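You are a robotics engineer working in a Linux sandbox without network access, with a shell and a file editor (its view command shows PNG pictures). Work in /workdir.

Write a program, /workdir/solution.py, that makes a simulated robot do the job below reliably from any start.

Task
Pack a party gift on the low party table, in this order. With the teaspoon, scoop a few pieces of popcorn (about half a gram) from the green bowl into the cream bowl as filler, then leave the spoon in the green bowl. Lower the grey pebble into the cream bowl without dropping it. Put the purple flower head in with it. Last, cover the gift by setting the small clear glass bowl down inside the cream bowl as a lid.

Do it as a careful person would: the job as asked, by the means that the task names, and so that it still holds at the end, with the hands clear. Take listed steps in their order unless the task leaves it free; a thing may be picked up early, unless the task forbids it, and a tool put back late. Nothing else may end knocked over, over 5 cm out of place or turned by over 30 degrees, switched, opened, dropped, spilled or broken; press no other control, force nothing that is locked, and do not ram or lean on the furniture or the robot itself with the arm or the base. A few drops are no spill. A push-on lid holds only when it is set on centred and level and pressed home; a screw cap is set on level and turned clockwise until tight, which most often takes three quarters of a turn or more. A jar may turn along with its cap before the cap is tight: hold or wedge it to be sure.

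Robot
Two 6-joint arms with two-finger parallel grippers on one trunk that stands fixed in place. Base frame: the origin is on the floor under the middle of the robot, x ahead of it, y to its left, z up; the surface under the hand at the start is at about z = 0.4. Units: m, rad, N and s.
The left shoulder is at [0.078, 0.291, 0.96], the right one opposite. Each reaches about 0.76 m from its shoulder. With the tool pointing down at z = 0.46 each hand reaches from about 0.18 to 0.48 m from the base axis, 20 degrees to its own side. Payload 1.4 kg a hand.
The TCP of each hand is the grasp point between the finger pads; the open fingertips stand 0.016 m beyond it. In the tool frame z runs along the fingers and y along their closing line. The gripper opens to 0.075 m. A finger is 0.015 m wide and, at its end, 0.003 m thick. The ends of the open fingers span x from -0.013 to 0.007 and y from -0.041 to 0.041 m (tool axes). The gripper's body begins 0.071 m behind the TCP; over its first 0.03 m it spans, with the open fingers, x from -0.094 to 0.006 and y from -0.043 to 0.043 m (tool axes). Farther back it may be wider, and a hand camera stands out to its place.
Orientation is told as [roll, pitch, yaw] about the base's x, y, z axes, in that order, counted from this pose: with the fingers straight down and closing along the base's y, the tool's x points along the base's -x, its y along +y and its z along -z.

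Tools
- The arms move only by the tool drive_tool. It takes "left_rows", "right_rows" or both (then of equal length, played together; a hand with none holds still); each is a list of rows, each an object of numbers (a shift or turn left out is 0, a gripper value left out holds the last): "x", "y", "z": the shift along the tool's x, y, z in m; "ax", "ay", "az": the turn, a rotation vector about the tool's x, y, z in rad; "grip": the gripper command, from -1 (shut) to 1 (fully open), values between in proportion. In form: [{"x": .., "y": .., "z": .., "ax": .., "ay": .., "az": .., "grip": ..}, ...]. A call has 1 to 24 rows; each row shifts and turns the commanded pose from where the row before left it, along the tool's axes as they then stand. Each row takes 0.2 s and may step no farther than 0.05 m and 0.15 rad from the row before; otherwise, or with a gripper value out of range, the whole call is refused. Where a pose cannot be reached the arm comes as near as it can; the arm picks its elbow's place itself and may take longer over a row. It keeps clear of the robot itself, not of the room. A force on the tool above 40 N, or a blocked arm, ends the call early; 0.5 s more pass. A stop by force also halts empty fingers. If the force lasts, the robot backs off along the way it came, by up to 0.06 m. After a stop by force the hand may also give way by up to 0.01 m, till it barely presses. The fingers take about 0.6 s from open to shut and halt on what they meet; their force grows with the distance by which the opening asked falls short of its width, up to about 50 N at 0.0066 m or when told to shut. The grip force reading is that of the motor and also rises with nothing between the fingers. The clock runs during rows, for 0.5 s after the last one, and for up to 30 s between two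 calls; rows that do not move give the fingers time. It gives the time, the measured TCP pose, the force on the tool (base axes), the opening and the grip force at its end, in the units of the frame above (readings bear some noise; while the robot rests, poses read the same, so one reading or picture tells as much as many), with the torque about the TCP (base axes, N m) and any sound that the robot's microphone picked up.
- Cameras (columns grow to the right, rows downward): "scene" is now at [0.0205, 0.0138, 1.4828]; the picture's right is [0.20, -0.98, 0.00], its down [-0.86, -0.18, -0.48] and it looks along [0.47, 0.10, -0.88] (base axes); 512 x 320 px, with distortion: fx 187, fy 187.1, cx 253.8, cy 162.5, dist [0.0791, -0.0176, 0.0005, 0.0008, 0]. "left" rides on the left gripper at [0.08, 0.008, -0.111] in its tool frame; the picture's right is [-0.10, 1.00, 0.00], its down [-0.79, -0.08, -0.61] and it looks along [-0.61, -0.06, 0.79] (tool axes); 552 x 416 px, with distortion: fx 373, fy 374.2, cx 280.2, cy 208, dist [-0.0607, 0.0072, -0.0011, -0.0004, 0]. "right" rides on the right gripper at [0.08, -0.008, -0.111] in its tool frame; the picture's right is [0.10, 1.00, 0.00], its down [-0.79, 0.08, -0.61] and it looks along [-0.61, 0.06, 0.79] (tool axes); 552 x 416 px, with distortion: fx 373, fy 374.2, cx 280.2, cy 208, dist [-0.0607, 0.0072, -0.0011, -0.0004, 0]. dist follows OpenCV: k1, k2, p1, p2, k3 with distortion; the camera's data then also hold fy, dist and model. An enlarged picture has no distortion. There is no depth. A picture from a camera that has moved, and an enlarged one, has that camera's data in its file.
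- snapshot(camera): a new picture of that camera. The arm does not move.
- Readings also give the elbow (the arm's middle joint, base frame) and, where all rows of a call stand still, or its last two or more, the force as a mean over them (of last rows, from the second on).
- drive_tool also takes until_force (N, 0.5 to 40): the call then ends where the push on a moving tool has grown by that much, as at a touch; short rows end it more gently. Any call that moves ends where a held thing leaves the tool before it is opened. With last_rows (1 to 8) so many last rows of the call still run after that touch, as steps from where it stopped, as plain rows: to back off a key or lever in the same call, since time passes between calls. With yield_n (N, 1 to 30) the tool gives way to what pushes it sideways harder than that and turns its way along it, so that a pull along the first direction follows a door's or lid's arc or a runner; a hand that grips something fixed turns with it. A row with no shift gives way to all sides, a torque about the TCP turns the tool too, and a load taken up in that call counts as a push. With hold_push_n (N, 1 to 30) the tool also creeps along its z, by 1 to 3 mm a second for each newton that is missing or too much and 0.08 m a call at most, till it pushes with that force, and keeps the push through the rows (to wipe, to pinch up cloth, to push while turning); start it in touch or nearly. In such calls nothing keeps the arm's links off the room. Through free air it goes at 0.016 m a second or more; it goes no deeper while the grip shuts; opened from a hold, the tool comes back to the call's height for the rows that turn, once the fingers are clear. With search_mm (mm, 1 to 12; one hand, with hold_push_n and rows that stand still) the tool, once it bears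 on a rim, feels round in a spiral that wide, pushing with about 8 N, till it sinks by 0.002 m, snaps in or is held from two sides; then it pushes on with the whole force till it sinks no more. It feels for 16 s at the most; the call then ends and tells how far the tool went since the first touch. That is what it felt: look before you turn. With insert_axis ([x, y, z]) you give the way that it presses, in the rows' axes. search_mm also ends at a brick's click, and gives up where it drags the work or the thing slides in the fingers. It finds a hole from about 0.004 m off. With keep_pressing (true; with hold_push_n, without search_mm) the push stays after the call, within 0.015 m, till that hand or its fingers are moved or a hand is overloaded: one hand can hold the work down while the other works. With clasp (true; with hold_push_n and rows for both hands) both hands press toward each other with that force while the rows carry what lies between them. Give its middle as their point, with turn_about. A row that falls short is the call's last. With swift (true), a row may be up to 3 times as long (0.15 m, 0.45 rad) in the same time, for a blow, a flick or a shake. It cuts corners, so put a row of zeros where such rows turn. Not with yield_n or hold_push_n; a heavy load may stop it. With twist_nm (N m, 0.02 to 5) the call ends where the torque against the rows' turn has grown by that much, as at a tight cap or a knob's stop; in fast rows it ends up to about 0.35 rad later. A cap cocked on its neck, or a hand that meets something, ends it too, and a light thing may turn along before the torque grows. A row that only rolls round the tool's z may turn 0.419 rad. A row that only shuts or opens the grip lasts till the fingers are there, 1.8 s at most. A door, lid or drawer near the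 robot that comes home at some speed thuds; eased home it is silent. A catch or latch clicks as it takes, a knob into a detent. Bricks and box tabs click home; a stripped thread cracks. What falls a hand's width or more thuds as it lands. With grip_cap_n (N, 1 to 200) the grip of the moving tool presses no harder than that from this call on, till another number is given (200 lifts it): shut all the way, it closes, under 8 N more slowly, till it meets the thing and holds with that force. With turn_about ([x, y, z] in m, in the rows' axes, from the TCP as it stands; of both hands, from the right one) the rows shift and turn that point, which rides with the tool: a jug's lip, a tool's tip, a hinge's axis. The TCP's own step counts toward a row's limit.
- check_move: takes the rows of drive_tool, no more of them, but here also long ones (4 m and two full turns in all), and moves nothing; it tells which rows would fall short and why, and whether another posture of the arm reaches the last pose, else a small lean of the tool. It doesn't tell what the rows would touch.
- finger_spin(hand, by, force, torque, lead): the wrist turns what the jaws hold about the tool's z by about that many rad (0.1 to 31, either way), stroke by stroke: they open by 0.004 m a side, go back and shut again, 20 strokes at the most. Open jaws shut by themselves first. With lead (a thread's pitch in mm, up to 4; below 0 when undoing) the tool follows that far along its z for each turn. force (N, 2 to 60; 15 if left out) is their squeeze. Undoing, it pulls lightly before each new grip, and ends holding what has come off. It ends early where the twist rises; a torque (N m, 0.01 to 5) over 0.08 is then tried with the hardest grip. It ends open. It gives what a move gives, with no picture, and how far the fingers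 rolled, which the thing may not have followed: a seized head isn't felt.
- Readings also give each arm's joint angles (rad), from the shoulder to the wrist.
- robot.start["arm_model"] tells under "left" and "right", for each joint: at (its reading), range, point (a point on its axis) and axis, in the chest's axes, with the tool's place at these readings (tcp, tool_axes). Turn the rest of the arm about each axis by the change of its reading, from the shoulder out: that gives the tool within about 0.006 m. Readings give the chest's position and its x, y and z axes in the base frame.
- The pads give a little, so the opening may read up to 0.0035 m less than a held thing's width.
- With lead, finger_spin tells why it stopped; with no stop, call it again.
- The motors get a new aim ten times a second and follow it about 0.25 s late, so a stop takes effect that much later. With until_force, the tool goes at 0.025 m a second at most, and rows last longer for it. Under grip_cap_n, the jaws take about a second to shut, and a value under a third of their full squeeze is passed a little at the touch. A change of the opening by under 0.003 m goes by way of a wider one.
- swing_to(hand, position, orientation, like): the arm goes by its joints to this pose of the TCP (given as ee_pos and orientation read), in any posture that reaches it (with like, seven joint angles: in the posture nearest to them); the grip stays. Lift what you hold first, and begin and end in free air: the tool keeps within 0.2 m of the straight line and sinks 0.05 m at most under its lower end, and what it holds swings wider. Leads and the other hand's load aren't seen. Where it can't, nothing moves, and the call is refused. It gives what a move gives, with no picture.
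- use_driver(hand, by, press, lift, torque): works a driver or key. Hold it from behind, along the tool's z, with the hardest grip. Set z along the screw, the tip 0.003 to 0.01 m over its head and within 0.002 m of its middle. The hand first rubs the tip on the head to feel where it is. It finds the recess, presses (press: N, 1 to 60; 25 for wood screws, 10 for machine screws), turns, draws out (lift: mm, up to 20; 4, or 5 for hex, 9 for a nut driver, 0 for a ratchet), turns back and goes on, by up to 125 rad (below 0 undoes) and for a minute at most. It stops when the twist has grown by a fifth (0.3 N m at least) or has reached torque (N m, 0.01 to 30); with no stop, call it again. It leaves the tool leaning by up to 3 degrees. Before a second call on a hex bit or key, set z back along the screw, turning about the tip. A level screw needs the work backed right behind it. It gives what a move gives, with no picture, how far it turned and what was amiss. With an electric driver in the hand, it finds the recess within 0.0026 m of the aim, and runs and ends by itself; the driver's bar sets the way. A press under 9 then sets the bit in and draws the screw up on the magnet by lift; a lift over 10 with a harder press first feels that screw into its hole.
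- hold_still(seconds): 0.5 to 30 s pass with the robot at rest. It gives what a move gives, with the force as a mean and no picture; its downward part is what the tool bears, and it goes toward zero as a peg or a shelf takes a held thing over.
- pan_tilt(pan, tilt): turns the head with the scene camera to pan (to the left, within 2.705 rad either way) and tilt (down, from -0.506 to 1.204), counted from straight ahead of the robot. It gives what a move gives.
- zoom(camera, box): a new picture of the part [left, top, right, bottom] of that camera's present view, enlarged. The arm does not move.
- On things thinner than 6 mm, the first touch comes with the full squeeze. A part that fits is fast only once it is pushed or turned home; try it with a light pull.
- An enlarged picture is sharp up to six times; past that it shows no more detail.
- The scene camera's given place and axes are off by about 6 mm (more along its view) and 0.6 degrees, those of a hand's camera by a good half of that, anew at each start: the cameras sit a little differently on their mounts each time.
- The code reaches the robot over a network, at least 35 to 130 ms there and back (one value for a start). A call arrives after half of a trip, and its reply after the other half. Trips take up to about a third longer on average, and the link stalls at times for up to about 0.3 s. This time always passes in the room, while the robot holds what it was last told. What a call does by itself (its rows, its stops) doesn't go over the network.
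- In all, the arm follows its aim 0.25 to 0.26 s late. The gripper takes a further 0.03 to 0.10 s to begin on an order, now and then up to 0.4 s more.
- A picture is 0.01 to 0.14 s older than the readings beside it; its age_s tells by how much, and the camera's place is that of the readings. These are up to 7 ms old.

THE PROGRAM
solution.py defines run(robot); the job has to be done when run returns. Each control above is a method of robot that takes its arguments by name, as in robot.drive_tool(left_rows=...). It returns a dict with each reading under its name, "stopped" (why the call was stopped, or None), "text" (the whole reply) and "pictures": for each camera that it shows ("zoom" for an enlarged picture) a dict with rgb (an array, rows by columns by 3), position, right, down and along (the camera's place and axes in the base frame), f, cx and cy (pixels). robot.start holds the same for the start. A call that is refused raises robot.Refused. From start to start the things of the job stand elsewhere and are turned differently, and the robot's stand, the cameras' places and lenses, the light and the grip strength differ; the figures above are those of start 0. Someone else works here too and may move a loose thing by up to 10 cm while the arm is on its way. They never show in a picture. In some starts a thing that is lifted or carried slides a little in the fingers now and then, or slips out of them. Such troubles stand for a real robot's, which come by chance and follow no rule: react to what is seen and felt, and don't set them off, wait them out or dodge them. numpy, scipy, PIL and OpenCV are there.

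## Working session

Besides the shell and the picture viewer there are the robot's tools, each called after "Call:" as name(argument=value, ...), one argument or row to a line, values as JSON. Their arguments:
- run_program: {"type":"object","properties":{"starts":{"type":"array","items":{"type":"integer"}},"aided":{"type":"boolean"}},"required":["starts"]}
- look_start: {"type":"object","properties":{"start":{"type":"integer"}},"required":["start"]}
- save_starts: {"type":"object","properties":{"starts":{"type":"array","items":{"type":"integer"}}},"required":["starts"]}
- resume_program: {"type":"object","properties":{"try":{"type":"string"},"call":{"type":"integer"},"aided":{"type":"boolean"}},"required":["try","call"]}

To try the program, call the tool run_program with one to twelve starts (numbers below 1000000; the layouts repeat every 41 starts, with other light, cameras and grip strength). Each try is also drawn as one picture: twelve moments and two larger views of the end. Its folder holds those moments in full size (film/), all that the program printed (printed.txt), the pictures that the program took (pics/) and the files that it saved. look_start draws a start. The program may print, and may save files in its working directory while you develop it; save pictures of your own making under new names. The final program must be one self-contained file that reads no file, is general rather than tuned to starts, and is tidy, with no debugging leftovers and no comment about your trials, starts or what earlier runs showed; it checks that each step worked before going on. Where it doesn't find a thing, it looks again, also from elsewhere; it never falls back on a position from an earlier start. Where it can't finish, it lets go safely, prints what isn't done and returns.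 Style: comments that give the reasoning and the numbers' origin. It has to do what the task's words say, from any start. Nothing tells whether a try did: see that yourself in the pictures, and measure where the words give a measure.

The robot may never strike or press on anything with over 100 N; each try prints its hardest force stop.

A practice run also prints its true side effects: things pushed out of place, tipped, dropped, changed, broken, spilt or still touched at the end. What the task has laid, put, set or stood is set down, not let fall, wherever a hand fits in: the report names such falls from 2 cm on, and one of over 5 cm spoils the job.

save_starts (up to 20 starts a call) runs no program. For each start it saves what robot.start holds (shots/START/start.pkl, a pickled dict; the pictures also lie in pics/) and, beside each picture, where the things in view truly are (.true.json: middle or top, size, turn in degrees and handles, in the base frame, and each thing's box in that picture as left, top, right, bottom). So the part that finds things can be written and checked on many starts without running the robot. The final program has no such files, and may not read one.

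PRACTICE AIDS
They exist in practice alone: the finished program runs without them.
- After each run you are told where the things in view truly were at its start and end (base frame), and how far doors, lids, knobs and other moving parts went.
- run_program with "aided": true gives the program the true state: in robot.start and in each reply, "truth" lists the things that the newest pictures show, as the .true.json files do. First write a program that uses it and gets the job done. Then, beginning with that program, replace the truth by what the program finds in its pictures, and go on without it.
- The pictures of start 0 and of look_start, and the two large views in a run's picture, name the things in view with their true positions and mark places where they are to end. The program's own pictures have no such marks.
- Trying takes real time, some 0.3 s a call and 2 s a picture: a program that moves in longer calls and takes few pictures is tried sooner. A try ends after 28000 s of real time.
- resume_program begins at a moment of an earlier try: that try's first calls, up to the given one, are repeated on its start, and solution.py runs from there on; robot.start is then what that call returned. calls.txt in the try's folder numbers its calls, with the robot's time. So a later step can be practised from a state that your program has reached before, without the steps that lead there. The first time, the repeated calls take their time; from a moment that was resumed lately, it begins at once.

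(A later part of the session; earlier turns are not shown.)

```bash
cd /workdir && cat src/40_motion.py src/50_world.py
```

```text
# --------------------------------------------------------------------------- moving

# How far friction leaves each joint behind its command (rad), from the readings of slow moves.
LAG = np.array([0.003, 0.012, 0.004, 0.004, 0.004, 0.004])
WIDEST = 75 * MM
CLEAR = TABLE + 0.09  # hand and load travel above this; a bowl with the spoon in it is 80 mm high


class Hand:
    """Moves one arm so that its tool truly gets to a pose.

    Two errors are made up for. The belief tells what the readings get wrong.
    Friction acts like play: a joint stops LAG short of its command, so every
    command leads by that much in the way that the joint is turning.
    """

    def __init__(self, world, side):
        self.world, self.side, self.chain = world, side, world.chains[side]
        self.aim = self.command = self.joints
        self.way = self.run = np.zeros(6)  # each joint's last direction, and how far it went so
        self.grasped = 0.0  # the opening at which the fingers met what they hold
        # Within the joints' ranges, the shoulder keeps from turning into the trunk, the
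        # elbow from being straight, and the wrist from folding the camera onto the forearm.
        self.low = np.maximum(self.chain.low + LAG, [-np.inf, 0, 0.42, -1.0, -np.inf, -np.inf])
        self.high = np.minimum(self.chain.high - LAG, [0.93] + [np.inf] * 5)

    @property
    def joints(self):
        return self.world.joints[self.side]

    @property
    def opening(self):
        return self.world.openings[self.side]

    @property
    def holds(self):
        """The name of the thing in the fingers, or None."""
        holders = self.world.belief.holder
        return next((name for name in holders if holders[name] == self.side), None)

    def pose(self):
        return self.world.belief.tool(self.side, self.world.joints)

    def held(self):
        """The pose of the thing in the fingers, in the tool's frame."""
        return np.linalg.inv(self.pose()) @ self.world.where(self.holds)

    def load(self):
        return apply(self.held(), SKINS[self.holds]) if self.holds else np.zeros((0, 3))

    def has_lost(self):
        """The fingers keep pressing, so they shut when a thing slips out."""
        return self.holds is not None and self.opening < 0.6 * self.grasped

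    def posture(self, pose):
        """The readings at which the tool has this pose."""
        return self.chain.inverse(pose) - self.world.belief.joint_error(self.side)

    def reserve(self, pose):
        """How far (rad) the posture for a pose is from the nearest limit; below 0 if beyond."""
        posture = self.posture(pose)
        return np.nan_to_num(np.minimum(posture - self.low, self.high - posture).min(-1), nan=-1)

    def within_reach(self, pose):
        """The pose, drawn toward the shoulder by as much as it takes to reach it."""
        way, back = bearing(place_of(pose) - self.chain.base), np.arange(0, 80, 0.5) * MM
        poses = shift(-back * np.cos(way), -back * np.sin(way)) @ pose
        return poses[np.argmax(self.reserve(poses) >= 0)]

    def play(self, postures, touching=False):
        """Go through postures, one each 0.2 s. In touch, the unmade part of a move is kept."""
        if not np.all(np.isfinite(postures)):
            raise Trouble("a pose is out of reach")
        rows = []
        for posture in np.clip(postures, self.chain.low + LAG, self.chain.high - LAG):
            change = posture - self.aim
            moves = abs(change) > 0.001  # the readings' last digit
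            way = np.where(moves, np.sign(change), self.way)
            self.run = self.run * (way == self.way) + abs(change) * moves
            self.aim, self.way = np.where(moves, posture, self.aim), way
            command = np.where(moves, posture + way * LAG, self.command)
            before, after = self.chain.forward(np.array([self.command, command]))
            for pose in between(before, after, 0.049, 0.148):  # the limits of a row
                step = map(float, six_of(np.linalg.inv(before) @ pose))
                rows.append(dict(zip(("x", "y", "z", "ax", "ay", "az"), step)))
                before = pose
            self.command = command
        for first in range(0, len(rows), 24):
            stopped = self.drive(rows[first:first + 24])
            if stopped or self.has_lost():
                self.aim = self.command = self.joints
                self.run = np.zeros(6)
                raise Trouble(f"the {self.side} arm halted: {stopped or 'its load is gone'}")
        if not touching:
            # A joint that followed is at the edge of its play, whatever the sums say.
            followed = self.run - (self.aim - self.joints) * self.way > 0.0015
            lead = np.where(followed, self.way * LAG, np.clip(self.command - self.joints, -LAG, LAG))
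            short = abs(self.aim - self.joints).max()
            self.aim, self.command, self.run = self.joints, self.joints + lead, np.zeros(6)
            if short > 0.1:  # a free move ends within 0.04 rad
                raise Trouble(f"the {self.side} arm fell short")

    def drive(self, rows, **options):
        return self.world.call("drive_tool", **{self.side + "_rows": rows}, **options)["stopped"]

    def follow(self, poses, step=25 * MM, swing=6 * DEG, touching=False):
        """Go along straight lines through these poses, at most step and swing in 0.2 s."""
        way = [self.aimed_pose()]
        for pose in poses:
            way.extend(between(way[-1], pose, step, swing))
        self.play(self.posture(np.array(way[1:])), touching)

    def move(self, pose, **pace):
        self.follow([pose], **pace)

    def settle(self, pose, within=1.8 * MM):
        """Take out what a move has left over, slowly; a turn counts at 10 cm from the tool."""
        for _ in range(3):
            error = six_of(np.linalg.inv(self.pose()) @ pose)
            if np.linalg.norm(error * [1, 1, 1, 0.1, 0.1, 0.1]) < within:
                return
            self.move(pose, step=1.5 * MM)

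    def travel(self, pose, step=35 * MM, swing=8 * DEG):
        """Rise until hand and load are clear, swing across by the joints, and come down to pose.

        Between two postures that the arm can take it can take all, which does not hold
        for a straight line near the edge of its reach.
        """
        points = np.concatenate([*hand_parts(self.side, self.opening), self.load()])
        error, here = self.world.belief.joint_error(self.side), self.pose()

        def lowest(poses):
            return apply(poses, points)[..., Z].min()

        for extra in np.arange(5, 100, 15) * MM:  # what hangs from the hand may dip on the way
            ends = [shift(z=max(CLEAR + extra - lowest(end), 0)) @ end for end in (here, pose)]
            corners = self.posture(np.array([here, *ends, pose]))
            if lowest(self.chain.forward(np.linspace(*corners[1:3], 20) + error)) > CLEAR:
                break
        postures = []
        for a, b in zip(corners, corners[1:]):
            if np.all(np.isfinite(b - a)) and abs(b - a).max() < 0.002:
                continue
            fine = np.linspace(a, b, 201)
            poses = self.chain.forward(fine)
            length = np.linalg.norm(np.diff(place_of(poses), axis=0), axis=1).sum()
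            count = np.nan_to_num(max(length / step, np.linalg.norm(b - a) / swing / 1.3))
            postures.extend(np.linspace(a, b, int(count) + 2)[1:])
        self.play(np.array(postures or [corners[-1]]))

    def aimed_pose(self):
        """Where the tool would be if nothing were in its way."""
        return self.chain.forward(self.aim + self.world.belief.joint_error(self.side))

    def feel_down(self, farthest, step=2 * MM):
        """Sink in small steps until something bears the hand; tells whether it did.

        Friction hides a light touch from the force reading, but it shows in how far
        the tool stays behind its aim: up to 2 mm in free air, and 3 mm at about 6 N.
        """
        start = self.pose()
        for depth in np.arange(step, farthest + step, step):
            self.move(self.within_reach(shift(z=-depth) @ start), touching=True)
            if self.pose()[Z, 3] - self.aimed_pose()[Z, 3] > 2.7 * MM:
                return True
        return False

    def rise(self, height, step=15 * MM):
        self.move(shift(z=height) @ self.pose(), step=step)

    def grip(self, opening, force=200):
        """Open or shut the fingers to this width, pressing with that force at most."""
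        grip = float(np.clip(2 * opening / WIDEST - 1, -1, 1))
        self.drive([{"grip": grip}], grip_cap_n=force)
        return self.opening


# --------------------------------------------------------------------------- the world


class World:
    """The robot, its two hands, and what is known of the things on the table."""

    def __init__(self, robot):
        self.robot = robot
        self.chains = {side: Chain(robot.start, side) for side in ARMS}
        self.belief = Belief(self.chains)
        self.joints = None
        self.read(robot.start)
        self.hands = {side: Hand(self, side) for side in ARMS}
        self.lenses = dict(robot.start["pictures"])
        self.mounts = {side: np.linalg.inv(self.chains[side].forward(self.joints[side]))
                       @ camera_pose(self.lenses[side]) for side in ARMS}
        self.papers = {camera: [] for camera in self.lenses}
        self.table_view = self.table_corners = None

    def read(self, reading):
        joints = {side: np.array(reading[side + "_joint angles"])[JOINTS] for side in ARMS}
        for side in ARMS if self.joints else ():
            self.belief.travel(side, np.linalg.norm(joints[side] - self.joints[side]))
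        self.reading, self.joints = reading, joints
        self.openings = {side: reading[side + "_grip_width"] for side in ARMS}

    def call(self, control, **arguments):
        reply = getattr(self.robot, control)(**arguments)
        if "left_joint angles" in reply:
            self.read(reply)
        return reply

    def where(self, name):
        return self.belief.thing(name, self.joints)

    def place(self, name):
        return place_of(self.where(name))

    def turn_head(self, pan, tilt):
        self.call("pan_tilt", pan=pan, tilt=tilt)
        picture = self.call("snapshot", camera="scene")["pictures"]["scene"]
        self.mounts["scene"] = camera_pose(picture)

    def view(self, camera, point=None, size=None):
        """A new view; with point, enlarged to show about size (m) from top to bottom there."""
        if point is None:
            picture = self.call("snapshot", camera=camera)["pictures"][camera]
        else:
            lens, pose = self.lenses[camera], self.mounts[camera]
            if camera in ARMS:
                pose = self.hands[camera].pose() @ pose
            point = apply(np.linalg.inv(pose), np.array([point]))[0]
            ray = point[:2] / point[Z]
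            ray = ray * np.polyval([lens["dist"][1], lens["dist"][0], 1], ray @ ray)
            whole = np.array(lens["rgb"].shape[1::-1])
            half = whole / 2 * np.clip(size * lens["f"] / point[Z] / whole[1], 1 / 6, 1)
            middle = np.clip(ray * lens["f"] + [lens["cx"], lens["cy"]], half, whole - half)
            frame = [float(edge) for edge in (*middle - half, *middle + half)]
            picture = self.call("zoom", camera=camera, box=frame)["pictures"]["zoom"]
        return View(picture, camera, self.mounts[camera], self.joints, self.openings, self.belief,
                    self.papers[camera])

    def learn(self, name, sighting):
        """Take a sighting into the belief, unless it does not fit what is known."""
        view, belief = sighting.view, self.belief

        def misfit(state):
            pose = np.linalg.inv(view.pose(state)) @ belief.thing(name, view.joints, state)
            return sighting.errors(pose) / sighting.noise

        arms = [side for side in ARMS if side in (view.camera, belief.holder[name])]
        entries = [name, view.camera + " camera"] + arms + [side + " give" for side in arms]
        return belief.update(misfit, entries, limit=50)

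    def ground(self, name, point):
        """The point under this one that the thing would rest on: in a bowl, or on the table."""
        height = TABLE
        if name == "glass bowl" and self.is_over(point, "cream bowl"):
            height += BOWL_FLOOR + PEBBLE_SIZE[Z]
        elif name in ("pebble", "flower") and any(self.is_over(point, bowl) for bowl in VESSELS):
            height += BOWL_FLOOR
        return np.r_[point[:2], height]

    def stands(self, name):
        """Whether the thing has been found, and is in no hand."""
        return name in self.belief.anchor and not self.belief.holder[name]

    def is_over(self, point, bowl):
        return self.stands(bowl) and apart(point, self.place(bowl)) < 55 * MM

    def settle(self, name, pose):
        """The thing has been moved or let go: it rests at about this pose."""
        foot = self.ground(name, place_of(pose))
        self.belief.put(name, shift(*foot) @ turn(Z, bearing(pose[:3, X])),
                        ON_TABLE if foot[Z] == TABLE else IN_BOWL)

    def accept(self, name, sighting):
        """Learn from a sighting; if it does not fit, the thing has been moved."""
        if self.stands(name) and self.learn(name, sighting):
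            return
        self.settle(name, sighting.pose)
        self.learn(name, sighting)

    def see(self, view, name, reach=0.13):
        """Find a thing near where it was; tells whether.

        The reach covers the 10 cm by which someone else may have moved it.
        """
        middle = self.ground(name, self.place(name))
        sighting = LOOKS[name].find(view, middle, reach, self.where(name))
        if sighting:
            self.accept(name, sighting)
        return sighting is not None

    def find_table(self, view):
        """The table's top is the convex hull of the largest patch of plain paper."""
        paper = (abs(view.blue) < 0.08) & (abs(view.green) < 0.04) & (abs(view.light) < 0.35)
        paper = cv2.morphologyEx(np.uint8(paper & ~view.hidden), cv2.MORPH_OPEN, np.ones((5, 5)))
        patches = cv2.findContours(paper, cv2.RETR_EXTERNAL, cv2.CHAIN_APPROX_SIMPLE)[0]
        self.table_view = view
        self.table_corners = cv2.convexHull(max(patches, key=cv2.contourArea))[:, 0]

    def inland(self, points):
        """How far inside the paper's edge these points lie."""
        corners = self.table_view.on_level(self.table_corners, TABLE)[:, :2]
        sides = ConvexHull(corners).equations
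        return -(points[..., :2] @ sides[:, :2].T + sides[:, 2]).max(-1)

    def find_fingers(self, views):
        """The fingertips' places in a hand's pictures tell how its camera sits on it."""
        view = views[0]
        half = view.openings[view.camera] / 2
        for sign in (-1, 1):
            tip = (FINGERTIP + [0, half, 0]) * [1, sign, 1]

            def pixel(state, tip=tip):
                mount = view.mount @ nudge(self.belief.entry(view.camera + " camera", state))
                return view.flatten(apply(np.linalg.inv(mount), tip[None]))[0]

            found = [fingertip(v, pixel(None)) for v in views]
            found = [p for p in found if p is not None]
            if found:
                seen = np.median(found, axis=0)
                self.belief.update(lambda state: pixel(state) - seen, [view.camera + " camera"], 20)

    def room(self, points, ignore=()):
        """The least distance of each set of points from the bowls."""
        room = np.ones(points.shape[:-2])
        for name, vessel in VESSELS.items():
            if self.stands(name) and name not in ignore:
                room = np.minimum(room, vessel.distance(points, self.place(name)).min(-1))
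        return room
```

```bash
cd /workdir && cat src/60_planning.py src/65_search.py src/68_handling.py
```

```text
# --------------------------------------------------------------------------- choosing poses

CLUTTER = 12 * MM  # what the hand's body keeps above the table: brushes lie there, 6 mm high


def outward(hand, point):
    """The direction from the hand's shoulder to a point."""
    return bearing(np.asarray(point) - hand.chain.base)


def fingertips(pose, opening):
    """The corners of both fingers' ends."""
    corners = box([-7, 6], [0, 3], [16]) + [0, opening / 2, 0]
    return apply(pose, np.r_[corners, corners * [1, -1, 1]])


def lowered(pose, opening, height):
    """The pose moved up or down until the fingers' lowest corner is at that height."""
    return shift(z=height - fingertips(pose, opening)[..., Z].min(-1)) @ pose


def choose(hand, ways, cost, opening, load=None, ignore=(), least_room=1 * MM):
    """The index of the best of these ways, each a row of poses, or None if none will do.

    A way has to be within reach, and to keep the hand and its load (points in the tool
    frame) off the bowls. Costs count like radians of unwanted turn; joints within 0.08
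    rad of a limit add to them, and so does room of less than 10 mm.
    """
    reserve = hand.reserve(ways).min(-1)
    cost = np.where(reserve >= 0, cost + 5 * np.maximum(0.08 - reserve, 0), np.inf)
    points = hand_skin(hand.side, opening)
    body = points[:, Z] < -60 * MM
    order, best = np.argsort(cost), (np.inf, None)
    for first in range(0, min(len(order), 1500), 10):
        batch = order[first:first + 10]
        if cost[batch[0]] >= best[0]:
            break
        placed = apply(ways[batch], points)
        room = np.minimum(hand.world.room(placed, ignore),
                          placed[..., body, Z].min(-1) - TABLE - CLUTTER)
        if load is not None:
            room = np.minimum(room, hand.world.room(apply(ways[batch], load), ignore))
        room = room.min(-1)
        total = np.where(room > least_room, cost[batch] + 60 * np.maximum(0.01 - room, 0), np.inf)
        if total.min() < best[0]:
            best = total.min(), batch[total.argmin()]
    return best[1]


def best_way(hand, ways, *arguments, **options):
    best = choose(hand, ways, *arguments, **options)
    if best is None:
        raise Trouble(f"the {hand.side} arm has no way to get there")
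    return ways[best]


def raised(poses, *heights):
    """For each of the poses, a row of it lifted by these heights."""
    return shift(z=np.array(heights)) @ poses[:, None]


def vantage(hand, point, distance, aside=0.0, least_lean=0.0):
    """A pose from which the camera looks down on point, at about that distance.

    The point is put a quarter of the way up the picture, where no finger hides it.
    """
    azimuth, lean, far = grid(np.arange(-30, 31, 10) * DEG, np.arange(least_lean, 0.9, 5 * DEG),
                              distance * np.array([1, 1.15, 1.3, 1.5]))
    poses = aimed(outward(hand, point) + aside + azimuth, lean)
    sight = place_of(poses @ hand.world.mounts[hand.side] @ shift(0, -0.27 * far, far))
    poses = shift(*(point - sight).T) @ poses
    cost = lean + 3 * far + 0.3 * abs(azimuth) + 100 * np.maximum(CLEAR + 0.02 - poses[:, Z, 3], 0)
    return best_way(hand, poses[:, None], cost, WIDEST, hand.load())[0]




# --------------------------------------------------------------------------- looking for things

BOWLS = ("green bowl", "cream bowl")


def park(hand):
    """Up and out to the side, where the arm hides nothing from the head."""
    sign = 1 if hand.side == "left" else -1
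    hand.travel(shift(0.33, sign * 0.46, 0.70) @ aimed(sign * 0.5, 0.0))


def pick_out(world, names, views, middles):
    """Take in the best sighting of each thing in these views. Gives the names not found."""
    missing = []
    for name in names:
        found = [LOOKS[name].find(view, middle, 0.24) for view, middle in zip(views, middles)]
        best = max(filter(None, found), key=lambda s: s.score * s.share * s.shown, default=None)
        if best:
            world.accept(name, best)
        else:
            missing.append(name)
    return missing


def search(world, *names):
    """Look for things all over the table: with the head, and then with the hands' cameras."""
    for hand in world.hands.values():
        park(hand)
    middles = [np.array([0.47, y, TABLE]) for y in (-0.26, 0, 0.26)]
    names = pick_out(world, names, [world.view("scene", m, 0.42) for m in middles], middles)
    for side, ys in (("left", (0.1, 0.3)), ("right", (-0.1, -0.3))):
        hand = world.hands[side]
        for middle in (np.array([0.48, y, TABLE]) for y in ys if names):
            hand.travel(vantage(hand, middle, 0.33))
            names = pick_out(world, names, [world.view(side)], [middle])
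            park(hand)
    if names:
        raise Trouble(f"the {names[0]} is not to be found")


def glance(hand, name):
    """One picture from the hand: tells whether the thing was found in it.

    The bowls are taken in whenever they show, since they tie the views together.
    """
    world = hand.world
    view = world.view(hand.side)
    for bowl in VESSELS:
        if bowl != name and world.stands(bowl):
            in_view = np.isfinite(view.sample(view.light, view.pixels(world.place(bowl)[None])))
            world.see(view, bowl, reach=0.13 if in_view else 0.03)
    return world.see(view, name)


def has_stayed(hand, name):
    """Look, without moving, whether a thing is still where it was. Someone may have moved it."""
    world = hand.world
    before = world.place(name)
    seen = glance(hand, name) or world.see(world.view("scene", before, 0.35), name)
    return seen and apart(world.place(name), before) < 12 * MM


def calibrate(hand, bowl):
    """Three views of a bowl from different sides show how the arm's readings err."""
    world, views = hand.world, []
    inward = 1 if hand.side == "right" else -1
    hand.grip(WIDEST)
    for distance, aside, lean in ((0.33, 0, 0), (0.28, 0.5, 0), (0.25, -0.3, 25 * DEG)):
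        hand.travel(vantage(hand, world.place(bowl) + [0, 0, 0.05], distance, inward * aside, lean))
        views.append(world.view(hand.side))
        for name in BOWLS:
            world.see(views[-1], name)
    world.find_fingers(views)


def inspect(hand, name):
    """Find a thing from close by. If it does not show, look from elsewhere, then all over."""
    world = hand.world
    for aside in (0, 0.6, 0, -0.6, 0.3):
        before = world.place(name)
        hand.travel(vantage(hand, before + [0, 0, LOOKS[name].height], 0.23, aside))
        if glance(hand, name):
            if apart(world.place(name), before) < 40 * MM:  # else it was at the picture's edge
                return
        elif aside:
            search(world, name)
    raise Trouble(f"the {name} does not show from close by")


# --------------------------------------------------------------------------- taking and letting go
# A grasp is a pose of the tool in the thing's frame.

# How well a thing's pose in the fingers is known: along it, across the closing line, and upward.
IN_HAND = np.array([2 * MM, 0.5 * MM, 1.5 * MM, 4 * DEG, 2 * DEG, 1 * DEG])
HOVER = 50 * MM


def pinch(axes, opening, point, clearance=0.0):
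    """Poses with these axes that have point between the fingers, and their ends at that height."""
    pose = lowered(axes, opening, clearance)
    along = (point[..., Z] - pose[..., Z, 3]) / pose[..., Z, Z]
    offset = point - place_of(pose) - along[..., None] * pose[..., :3, Z]
    return shift(offset[..., X], offset[..., Y]) @ pose


def best_grasp(hand, name, grasps, cost, opening, **options):
    """The best of these grasps, or None. Feeling for the table takes 5 mm of reach beyond it."""
    ways = raised(hand.world.where(name) @ grasps, -5 * MM, HOVER)
    ways[hand.reserve(ways[:, 0]) > 0, 0, Z, 3] += 5 * MM
    best = choose(hand, ways, cost, opening, **options)
    return None if best is None else grasps[best]


def come_down(hand, name, grasp, opening, above=0.0):
    """Bring the open fingers down to a grasp, or to that much above it, with a look on the way."""
    world = hand.world
    hand.grip(opening)
    hand.travel(shift(z=HOVER) @ world.where(name) @ grasp)
    if not has_stayed(hand, name):
        raise Trouble(f"the {name} is not where it was")
    near, goal = (hand.within_reach(shift(z=height) @ world.where(name) @ grasp)
                  for height in (above + 12 * MM, above))
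    hand.move(near, step=10 * MM)
    hand.settle(near)
    hand.move(goal, step=4 * MM)


def touch_down(hand, name, grasp, opening):
    """Come down to a grasp on a flat thing: the last millimetres are felt, not seen."""
    come_down(hand, name, grasp, opening, above=6 * MM)
    if not hand.feel_down(24 * MM):
        raise Trouble("the fingers did not find the table")


def draw_in(hand, name, point):
    """Lay a fingertip on a thing that is too far to grasp, and draw it 5 cm nearer.

    point is the place for the finger, in the thing's frame; what is beyond reach of it
    is left out. The finger clings to the thing better than the paper does. The arm
    reaches farthest with the fingers open, leaning by 47 degrees and rolled by 45.
    """
    world = hand.world
    point = apply(world.where(name), point[None])[0]
    way = outward(hand, point)
    back = shift(-0.06 * np.cos(way), -0.06 * np.sin(way))  # the arm gives way by 1-2 cm
    aside, spin = grid(np.array([0, -20, 20]) * DEG, np.array([45, -45]) * DEG)
    strokes = []
    for axes in aimed(way + aside, 47 * DEG, spin):
        tips = fingertips(axes, WIDEST)
        pose = shift(*point - tips[tips[:, Z].argmin()]) @ axes
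        strokes.append([hand.within_reach(pose), back @ hand.within_reach(pose), pose])
    strokes = np.array(strokes)
    best = choose(hand, strokes[:, :2], abs(aside), WIDEST)
    if best is None:
        raise Trouble(f"the {name} is out of reach")
    come_down(hand, name, np.linalg.inv(world.where(name)) @ strokes[best, 2], WIDEST, above=6 * MM)
    hand.feel_down(14 * MM)
    hand.move(back @ hand.aimed_pose(), step=4 * MM, touching=True)
    hand.rise(HOVER)


def take(hand, name, grasp, force, least, most):
    """Shut the fingers, which have to stop at a width between least and most."""
    world, opening = hand.world, hand.opening
    if not least < hand.grip(0, force) < most:
        hand.grip(opening)
        raise Trouble(f"the fingers missed the {name}")
    # The fingers centre the thing; only its place across the closing line is taken from sight.
    across = np.cross(grasp[:3, Y], [0, 0, 1])
    error = place_of(np.linalg.inv(world.where(name)) @ hand.pose()) - place_of(grasp)
    grasp = shift(*across * (error @ across)) @ grasp
    world.belief.put(name, np.linalg.inv(grasp), IN_HAND, hand.side)
    hand.grasped = hand.opening
    hand.rise(10 * MM, step=4 * MM)


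def let_go(hand, gap):
    """Open the fingers by gap and draw them out upward."""
    name = hand.holds
    pose = hand.world.where(name)
    hand.grip(hand.opening + gap)
    hand.world.settle(name, pose)
    hand.rise(HOVER, step=8 * MM)
```

```bash
cd /workdir && cat src/70_spoon.py src/37_popcorn.py
```

```text
# --------------------------------------------------------------------------- the spoon

SPOON_TIP = SPOON_LINE[0] * [1, 0, 1]
HOLD_AT = -15 * MM  # 85 mm from the tip: the fingers stay above the rim, the handle is 6 mm wide
SPOON_GAP = 22 * MM  # by which the fingers are wider than the spoon as they go down around it


def spoon_section(along):
    """The spoon's width and height at these places along it."""
    return (np.interp(along, SPOON_LINE[::-1, X], SPOON_LINE[::-1, k]) * f
            for k, f in ((Y, 2), (Z, 1)))


def spoon_grasps(along, lean, spin=0.0, tilt=0.0):
    """Grasps across the spoon, leaning toward its tip, with the fingertips on the table."""
    along = along + 0 * lean
    _, height = spoon_section(along)
    return pinch(turn(X, tilt) @ aimed(0.0, lean, spin), 28 * MM, np.c_[along, 0 * along, height])


# The grasps that scoop: the hand leans forward, so it stands upright when the spoon dips.
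SCOOPING_LEANS = np.arange(20, 41, 5) * DEG
SCOOPING_GRASPS = spoon_grasps(HOLD_AT, SCOOPING_LEANS)


def pinch_spoon(hand, grasp):
    width, _ = spoon_section(grasp[X, 3])
    touch_down(hand, "spoon", grasp, width + SPOON_GAP)
    take(hand, "spoon", grasp, 200, 1.5 * MM, width + 8 * MM)


def shifting_plan(hand):
    """The tool's way, from a grasp on, that brings the spoon to lie better for the hand.

    Best is with the tip pointing away from the shoulder, well within reach. The wrist
    may not turn far enough for that at once, so a part of the turn counts too.
    Gives None if no part of the spoon can be pinched.
    """
    world = hand.world
    spoon = world.where("spoon")
    along, lean, spin, tilt = grid(
        MM * np.array([-42, -15, 0, 12, 47]), np.arange(-45, 46, 15) * DEG, [0, np.pi],
        np.array([-14, 0, 14]) * DEG)
    grasps = spoon_grasps(along, lean, spin, tilt)
    # The handle's end is too thin, and the cup too wide, for a tilted pinch.
    usable = ((tilt == 0) | (abs(along) < 20 * MM)) & (
        hand.reserve(shift(z=-5 * MM) @ spoon @ grasps) > 0)
    grasp_cost = (2 * abs(tilt) + 0.3 * abs(lean) + 12 * abs(along))[usable]
    grasps = grasps[usable]

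    radius, aside, swing = grid(np.arange(0.38, 0.49, 0.025), np.arange(-0.2, 0.21, 0.1),
                                np.arange(-200, 201, 20) * DEG)
    way = outward(hand, place_of(spoon)) + aside
    step = hand.chain.base[:2] + radius[:, None] * np.c_[np.cos(way), np.sin(way)] - spoon[:2, 3]
    part = np.linspace(0, 1, 7)
    moves = shift(step[:, :1] * part, step[:, 1:] * part) @ spoon @ turn(Z, swing[:, None] * part)
    points = apply(moves, SKINS["spoon"][::4])
    # 45 mm beside the spoon are for the hand that takes it again.
    free = ((world.inland(points[:, -1]).min(-1) > 15 * MM) & (world.room(points).min(-1) > 10 * MM)
            & (world.room(points[:, -1] + [0, 0, 0.05]) > 45 * MM))
    askew = abs(wrap(bearing(moves[:, -1, :3, X]) - way))
    reserve = hand.reserve(shift(z=-5 * MM) @ moves[:, -1:] @ SCOOPING_GRASPS[1:4]).max(-1)
    move_cost = (np.where(reserve > 0.05, 0.2 * askew, 3 + askew + 10 * radius)
                 + 0.1 * abs(swing) + 4 * np.linalg.norm(step, axis=1))[free]
    ways = (moves[free, None] @ grasps[:, None]).reshape(-1, len(part), 4, 4)
    best = choose(hand, ways, (move_cost[:, None] + grasp_cost).ravel(), 50 * MM)
    return None if best is None else ways[best]


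def take_spoon(hand):
    """Take the spoon by its handle, after shifting and turning it on the table if need be."""
    for _ in range(6):
        inspect(hand, "spoon")
        grasp = best_grasp(hand, "spoon", SCOOPING_GRASPS, abs(SCOOPING_LEANS - 30 * DEG), 30 * MM)
        if grasp is not None:
            return pinch_spoon(hand, grasp)
        spoon, way = hand.world.where("spoon"), shifting_plan(hand)
        if way is None:
            ends = np.array([SPOON_CUP, SPOON_LINE[-3] * [1, 0, 1]])
            draw_in(hand, "spoon", ends[apart(apply(spoon, ends), hand.chain.base).argmin()])
        else:
            pinch_spoon(hand, np.linalg.inv(spoon) @ way[0])
            hand.follow(shift(z=8 * MM) @ way[1:], step=12 * MM)
            hand.feel_down(20 * MM)
            let_go(hand, SPOON_GAP)
    raise Trouble("the spoon cannot be brought to lie well")


# --------------------------------------------------------------------------- the popcorn

# A piece of popcorn of 14 mm weighs 0.1-0.15 g, so four make half a gram.
PIECES = 4

# Ways in a bowl, by the tip's place from its foot (ahead, up; mm) and the dip in degrees.
# The tip dives into the heap, runs 4 mm over the floor and climbs the far wall, which keeps the
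# pieces on the spoon while it levels. Each dip is the least at which the handle clears the rim.
DIVE = [(-8, 75, 49), (-8, 28, 49), (-5, 9, 49), (10, 8, 44), (26, 9, 38)]
SCOOP = DIVE + [(38, 14, 32), (47, 23, 26), (54, 35, 19), (59, 48, 13), (61, 62, 7), (57, 80, 0),
                (50, 105, -5)]
LAY_DOWN = DIVE + [(28, 8, 34)]  # the handle ends 2 mm over the rim
LEVEL = -5 * DEG  # the dip at which the cup's edge is level


def way_in_green(hand, waypoints):
    """The tool's poses along these waypoints, in the direction that suits the arm best."""
    bowl = hand.world.place("green bowl")
    heading, roll, aside = (a[:, None] for a in grid(
        np.arange(-120, 121, 10) * DEG, np.arange(-24, 25, 12) * DEG, MM * np.array([-10, 0, 10])))
    ahead, up, dip = (np.array(waypoints) * [MM, MM, DEG]).T
    spoon = (shift(*bowl) @ turn(Z, outward(hand, bowl) + heading) @ shift(ahead, aside, up)
             @ turn(Y, dip) @ turn(X, roll * np.maximum(dip, 0) / dip[0]) @ shift(*-SPOON_TIP))
    cost = 0.1 * abs(heading - 0.8) + abs(roll) + 15 * abs(aside)
    return best_way(hand, spoon @ np.linalg.inv(hand.held()), cost[:, 0], hand.opening)


def go_through_green(hand, waypoints):
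    hand.travel(way_in_green(hand, waypoints)[0])
    if not has_stayed(hand, "green bowl"):
        raise Trouble("the green bowl is not where it was")
    way = way_in_green(hand, waypoints)
    hand.follow(way[:2], step=10 * MM)
    hand.settle(way[1])
    hand.follow(way[2:], step=4 * MM, swing=2.5 * DEG, touching=True)


def carry_level(hand, pose):
    hand.move(pose, step=12 * MM, swing=3 * DEG)


def showing_pose(hand):
    """The spoon level over the green bowl's far edge: there the head sees it against the paper."""
    bowl, eye = hand.world.place("green bowl"), place_of(hand.world.mounts["scene"])
    heading = np.arange(60, 121, 10) * DEG
    cup = shift(*bowl) @ turn(Z, bearing(bowl - eye)) @ shift(50 * MM, 0, 0.135)
    spoon = cup @ turn(Z, heading) @ turn(Y, LEVEL) @ shift(*-SPOON_CUP)
    tools = spoon @ np.linalg.inv(hand.held())
    return best_way(hand, tools[:, None], abs(heading - 95 * DEG), hand.opening)[0]


def pouring_way(hand):
    """Tool poses from a level spoon over the cream bowl to one tipped by 68 degrees or more.

    The pieces are rough and cling up to about 55 degrees. The spoon goes down toward
    the far wall before it rolls, so that they fall a short way and stay together there.
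    """
    bowl = hand.world.place("cream bowl")
    choices = grid(np.arange(-100, 121, 20) * DEG, np.array([0, 45]) * DEG, MM * np.array([8, 28]),
                   MM * np.array([0, 22]), MM * np.array([30, 42, 58, 75]),
                   np.arange(10, 71, 10) * DEG, np.arange(-80, 81, 10) * DEG)
    steep = abs(np.arccos(np.prod(np.cos(choices[-2:]), 0)) - 73 * DEG) < 5 * DEG
    heading, swing, ahead, short, up, dip, roll = (choice[steep, None] for choice in choices)
    sunk, rolled = np.array([[0, 0.4, 0.7, 0.9, 1], [0, 0, 0.2, 0.6, 1]])
    cup = (shift(*bowl) @ turn(Z, outward(hand, bowl)) @ shift(-short) @ turn(Z, heading)
           @ shift(ahead, 0, 0.1 + sunk * (up - 0.1)) @ turn(Z, swing * (1 - rolled))
           @ turn(Y, LEVEL + sunk**2 * (dip - LEVEL)) @ turn(X, roll * rolled))
    cost = 15 * up + 0.2 * swing + 0.1 * abs(heading - 0.7) - 12 * apart(place_of(cup[:, :1]), bowl)
    tools = cup @ shift(*-SPOON_CUP) @ np.linalg.inv(hand.held())
    return best_way(hand, tools, cost[:, 0], hand.opening, hand.load(), least_room=4 * MM)


def pour(hand):
    for _ in range(3):
        carry_level(hand, pouring_way(hand)[0])
        if has_stayed(hand, "cream bowl"):
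            way = pouring_way(hand)
            carry_level(hand, way[0])
            hand.follow(way[1:], step=8 * MM, swing=5 * DEG)
            return hand.follow(way[-2::-1], step=15 * MM)
    raise Trouble("the cream bowl is not where it was")


def popcorn_in_cream(world):
    view = world.view("scene", world.place("cream bowl") + [0, 0, 0.03], 0.2)
    if not world.see(view, "cream bowl"):
        search(world, "cream bowl")
        raise Trouble("the cream bowl is not where it was")
    return pieces_in_bowl(view, world.place("cream bowl"))


def popcorn_on_spoon(hand):
    world = hand.world
    carry_level(hand, showing_pose(hand))
    cup = apply(world.where("spoon"), SPOON_CUP[None])[0]
    return pieces_on_spoon(world.view("scene", cup, 0.15), cup)


def scoop_popcorn(world):
    """Scoop until the head counts enough pieces in the cream bowl.

    A spoonful has one to three pieces. One that would be too much is not poured, but
    goes back with the next scoop.
    """
    hand = world.hands["right"]
    park(world.hands["left"])
    if not hand.holds:
        take_spoon(hand)
    hand.travel(showing_pose(hand))
    for scoop in range(15):
        lacking = PIECES - len(popcorn_in_cream(world))
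        if lacking <= 0:
            return
        go_through_green(hand, SCOOP)
        if 0 < len(popcorn_on_spoon(hand)) <= lacking + (scoop > 8):
            pour(hand)
            carry_level(hand, showing_pose(hand))
    raise Trouble("the spoon does not bring enough popcorn")


def leave_spoon(world):
    hand = world.hands["right"]
    if not hand.holds:
        take_spoon(hand)
    go_through_green(hand, LAY_DOWN)
    let_go(hand, 16 * MM)
    park(hand)


def discs(view, likeness, middle, reach):
    """The centres of the pieces of popcorn within reach of middle, given on middle's level.

    Discs of a piece's size are laid on the map one by one. In a cluster the
    brightness tells where they belong, as each piece is lit on top and shaded around.
    """
    scale = view.focal / np.linalg.norm(middle - place_of(view.pose()))
    radius = scale * PIECE_SIZE[X] / 2
    likeness = np.float32(likeness * ~view.hidden)
    core = cv2.getStructuringElement(cv2.MORPH_ELLIPSE, (2 * round(0.8 * radius) + 1,) * 2)
    relief = np.subtract(*[cv2.GaussianBlur(view.light, (0, 0), k * radius) for k in (0.4, 1)])
    within = np.zeros(likeness.shape, np.uint8)
    cv2.circle(within, np.int32(view.pixels(middle[None])[0]), int(reach * scale), 1, -1)
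    pixels = []
    while True:
        cover = cv2.filter2D(likeness, -1, core / core.sum()) * within
        if cover.max() < 0.7:
            return view.on_level(np.reshape(pixels, (-1, 2)), middle[Z])
        pixels.append(cv2.minMaxLoc(np.where(cover < 0.7, -1, cover + relief))[3])
        cv2.circle(likeness, pixels[-1], round(radius), 0, -1)


def pieces_in_bowl(view, bowl):
    """The pieces are yellow or off-white; even the white are 0.1 less blue than the cream glaze."""
    glaze = np.concatenate([ring(r * MM, r * MM / 2) for r in range(10, 60, 10)]) + bowl
    usual = np.nanpercentile(view.sample(view.blue, view.pixels(glaze)), 60)
    return discs(view, ramp(usual - view.blue, 0.04, 0.08), bowl + [0, 0, 15 * MM], 48 * MM)


def pieces_on_spoon(view, cup):
    """The pieces are lighter than the paper behind, and less blue than the steel's highlights."""
    likeness = ramp(view.light, 0.1, 0.22) * ramp(view.blue, 0.27, 0.22)
    return discs(view, likeness, cup + [0, 0, 10 * MM], 30 * MM)
```

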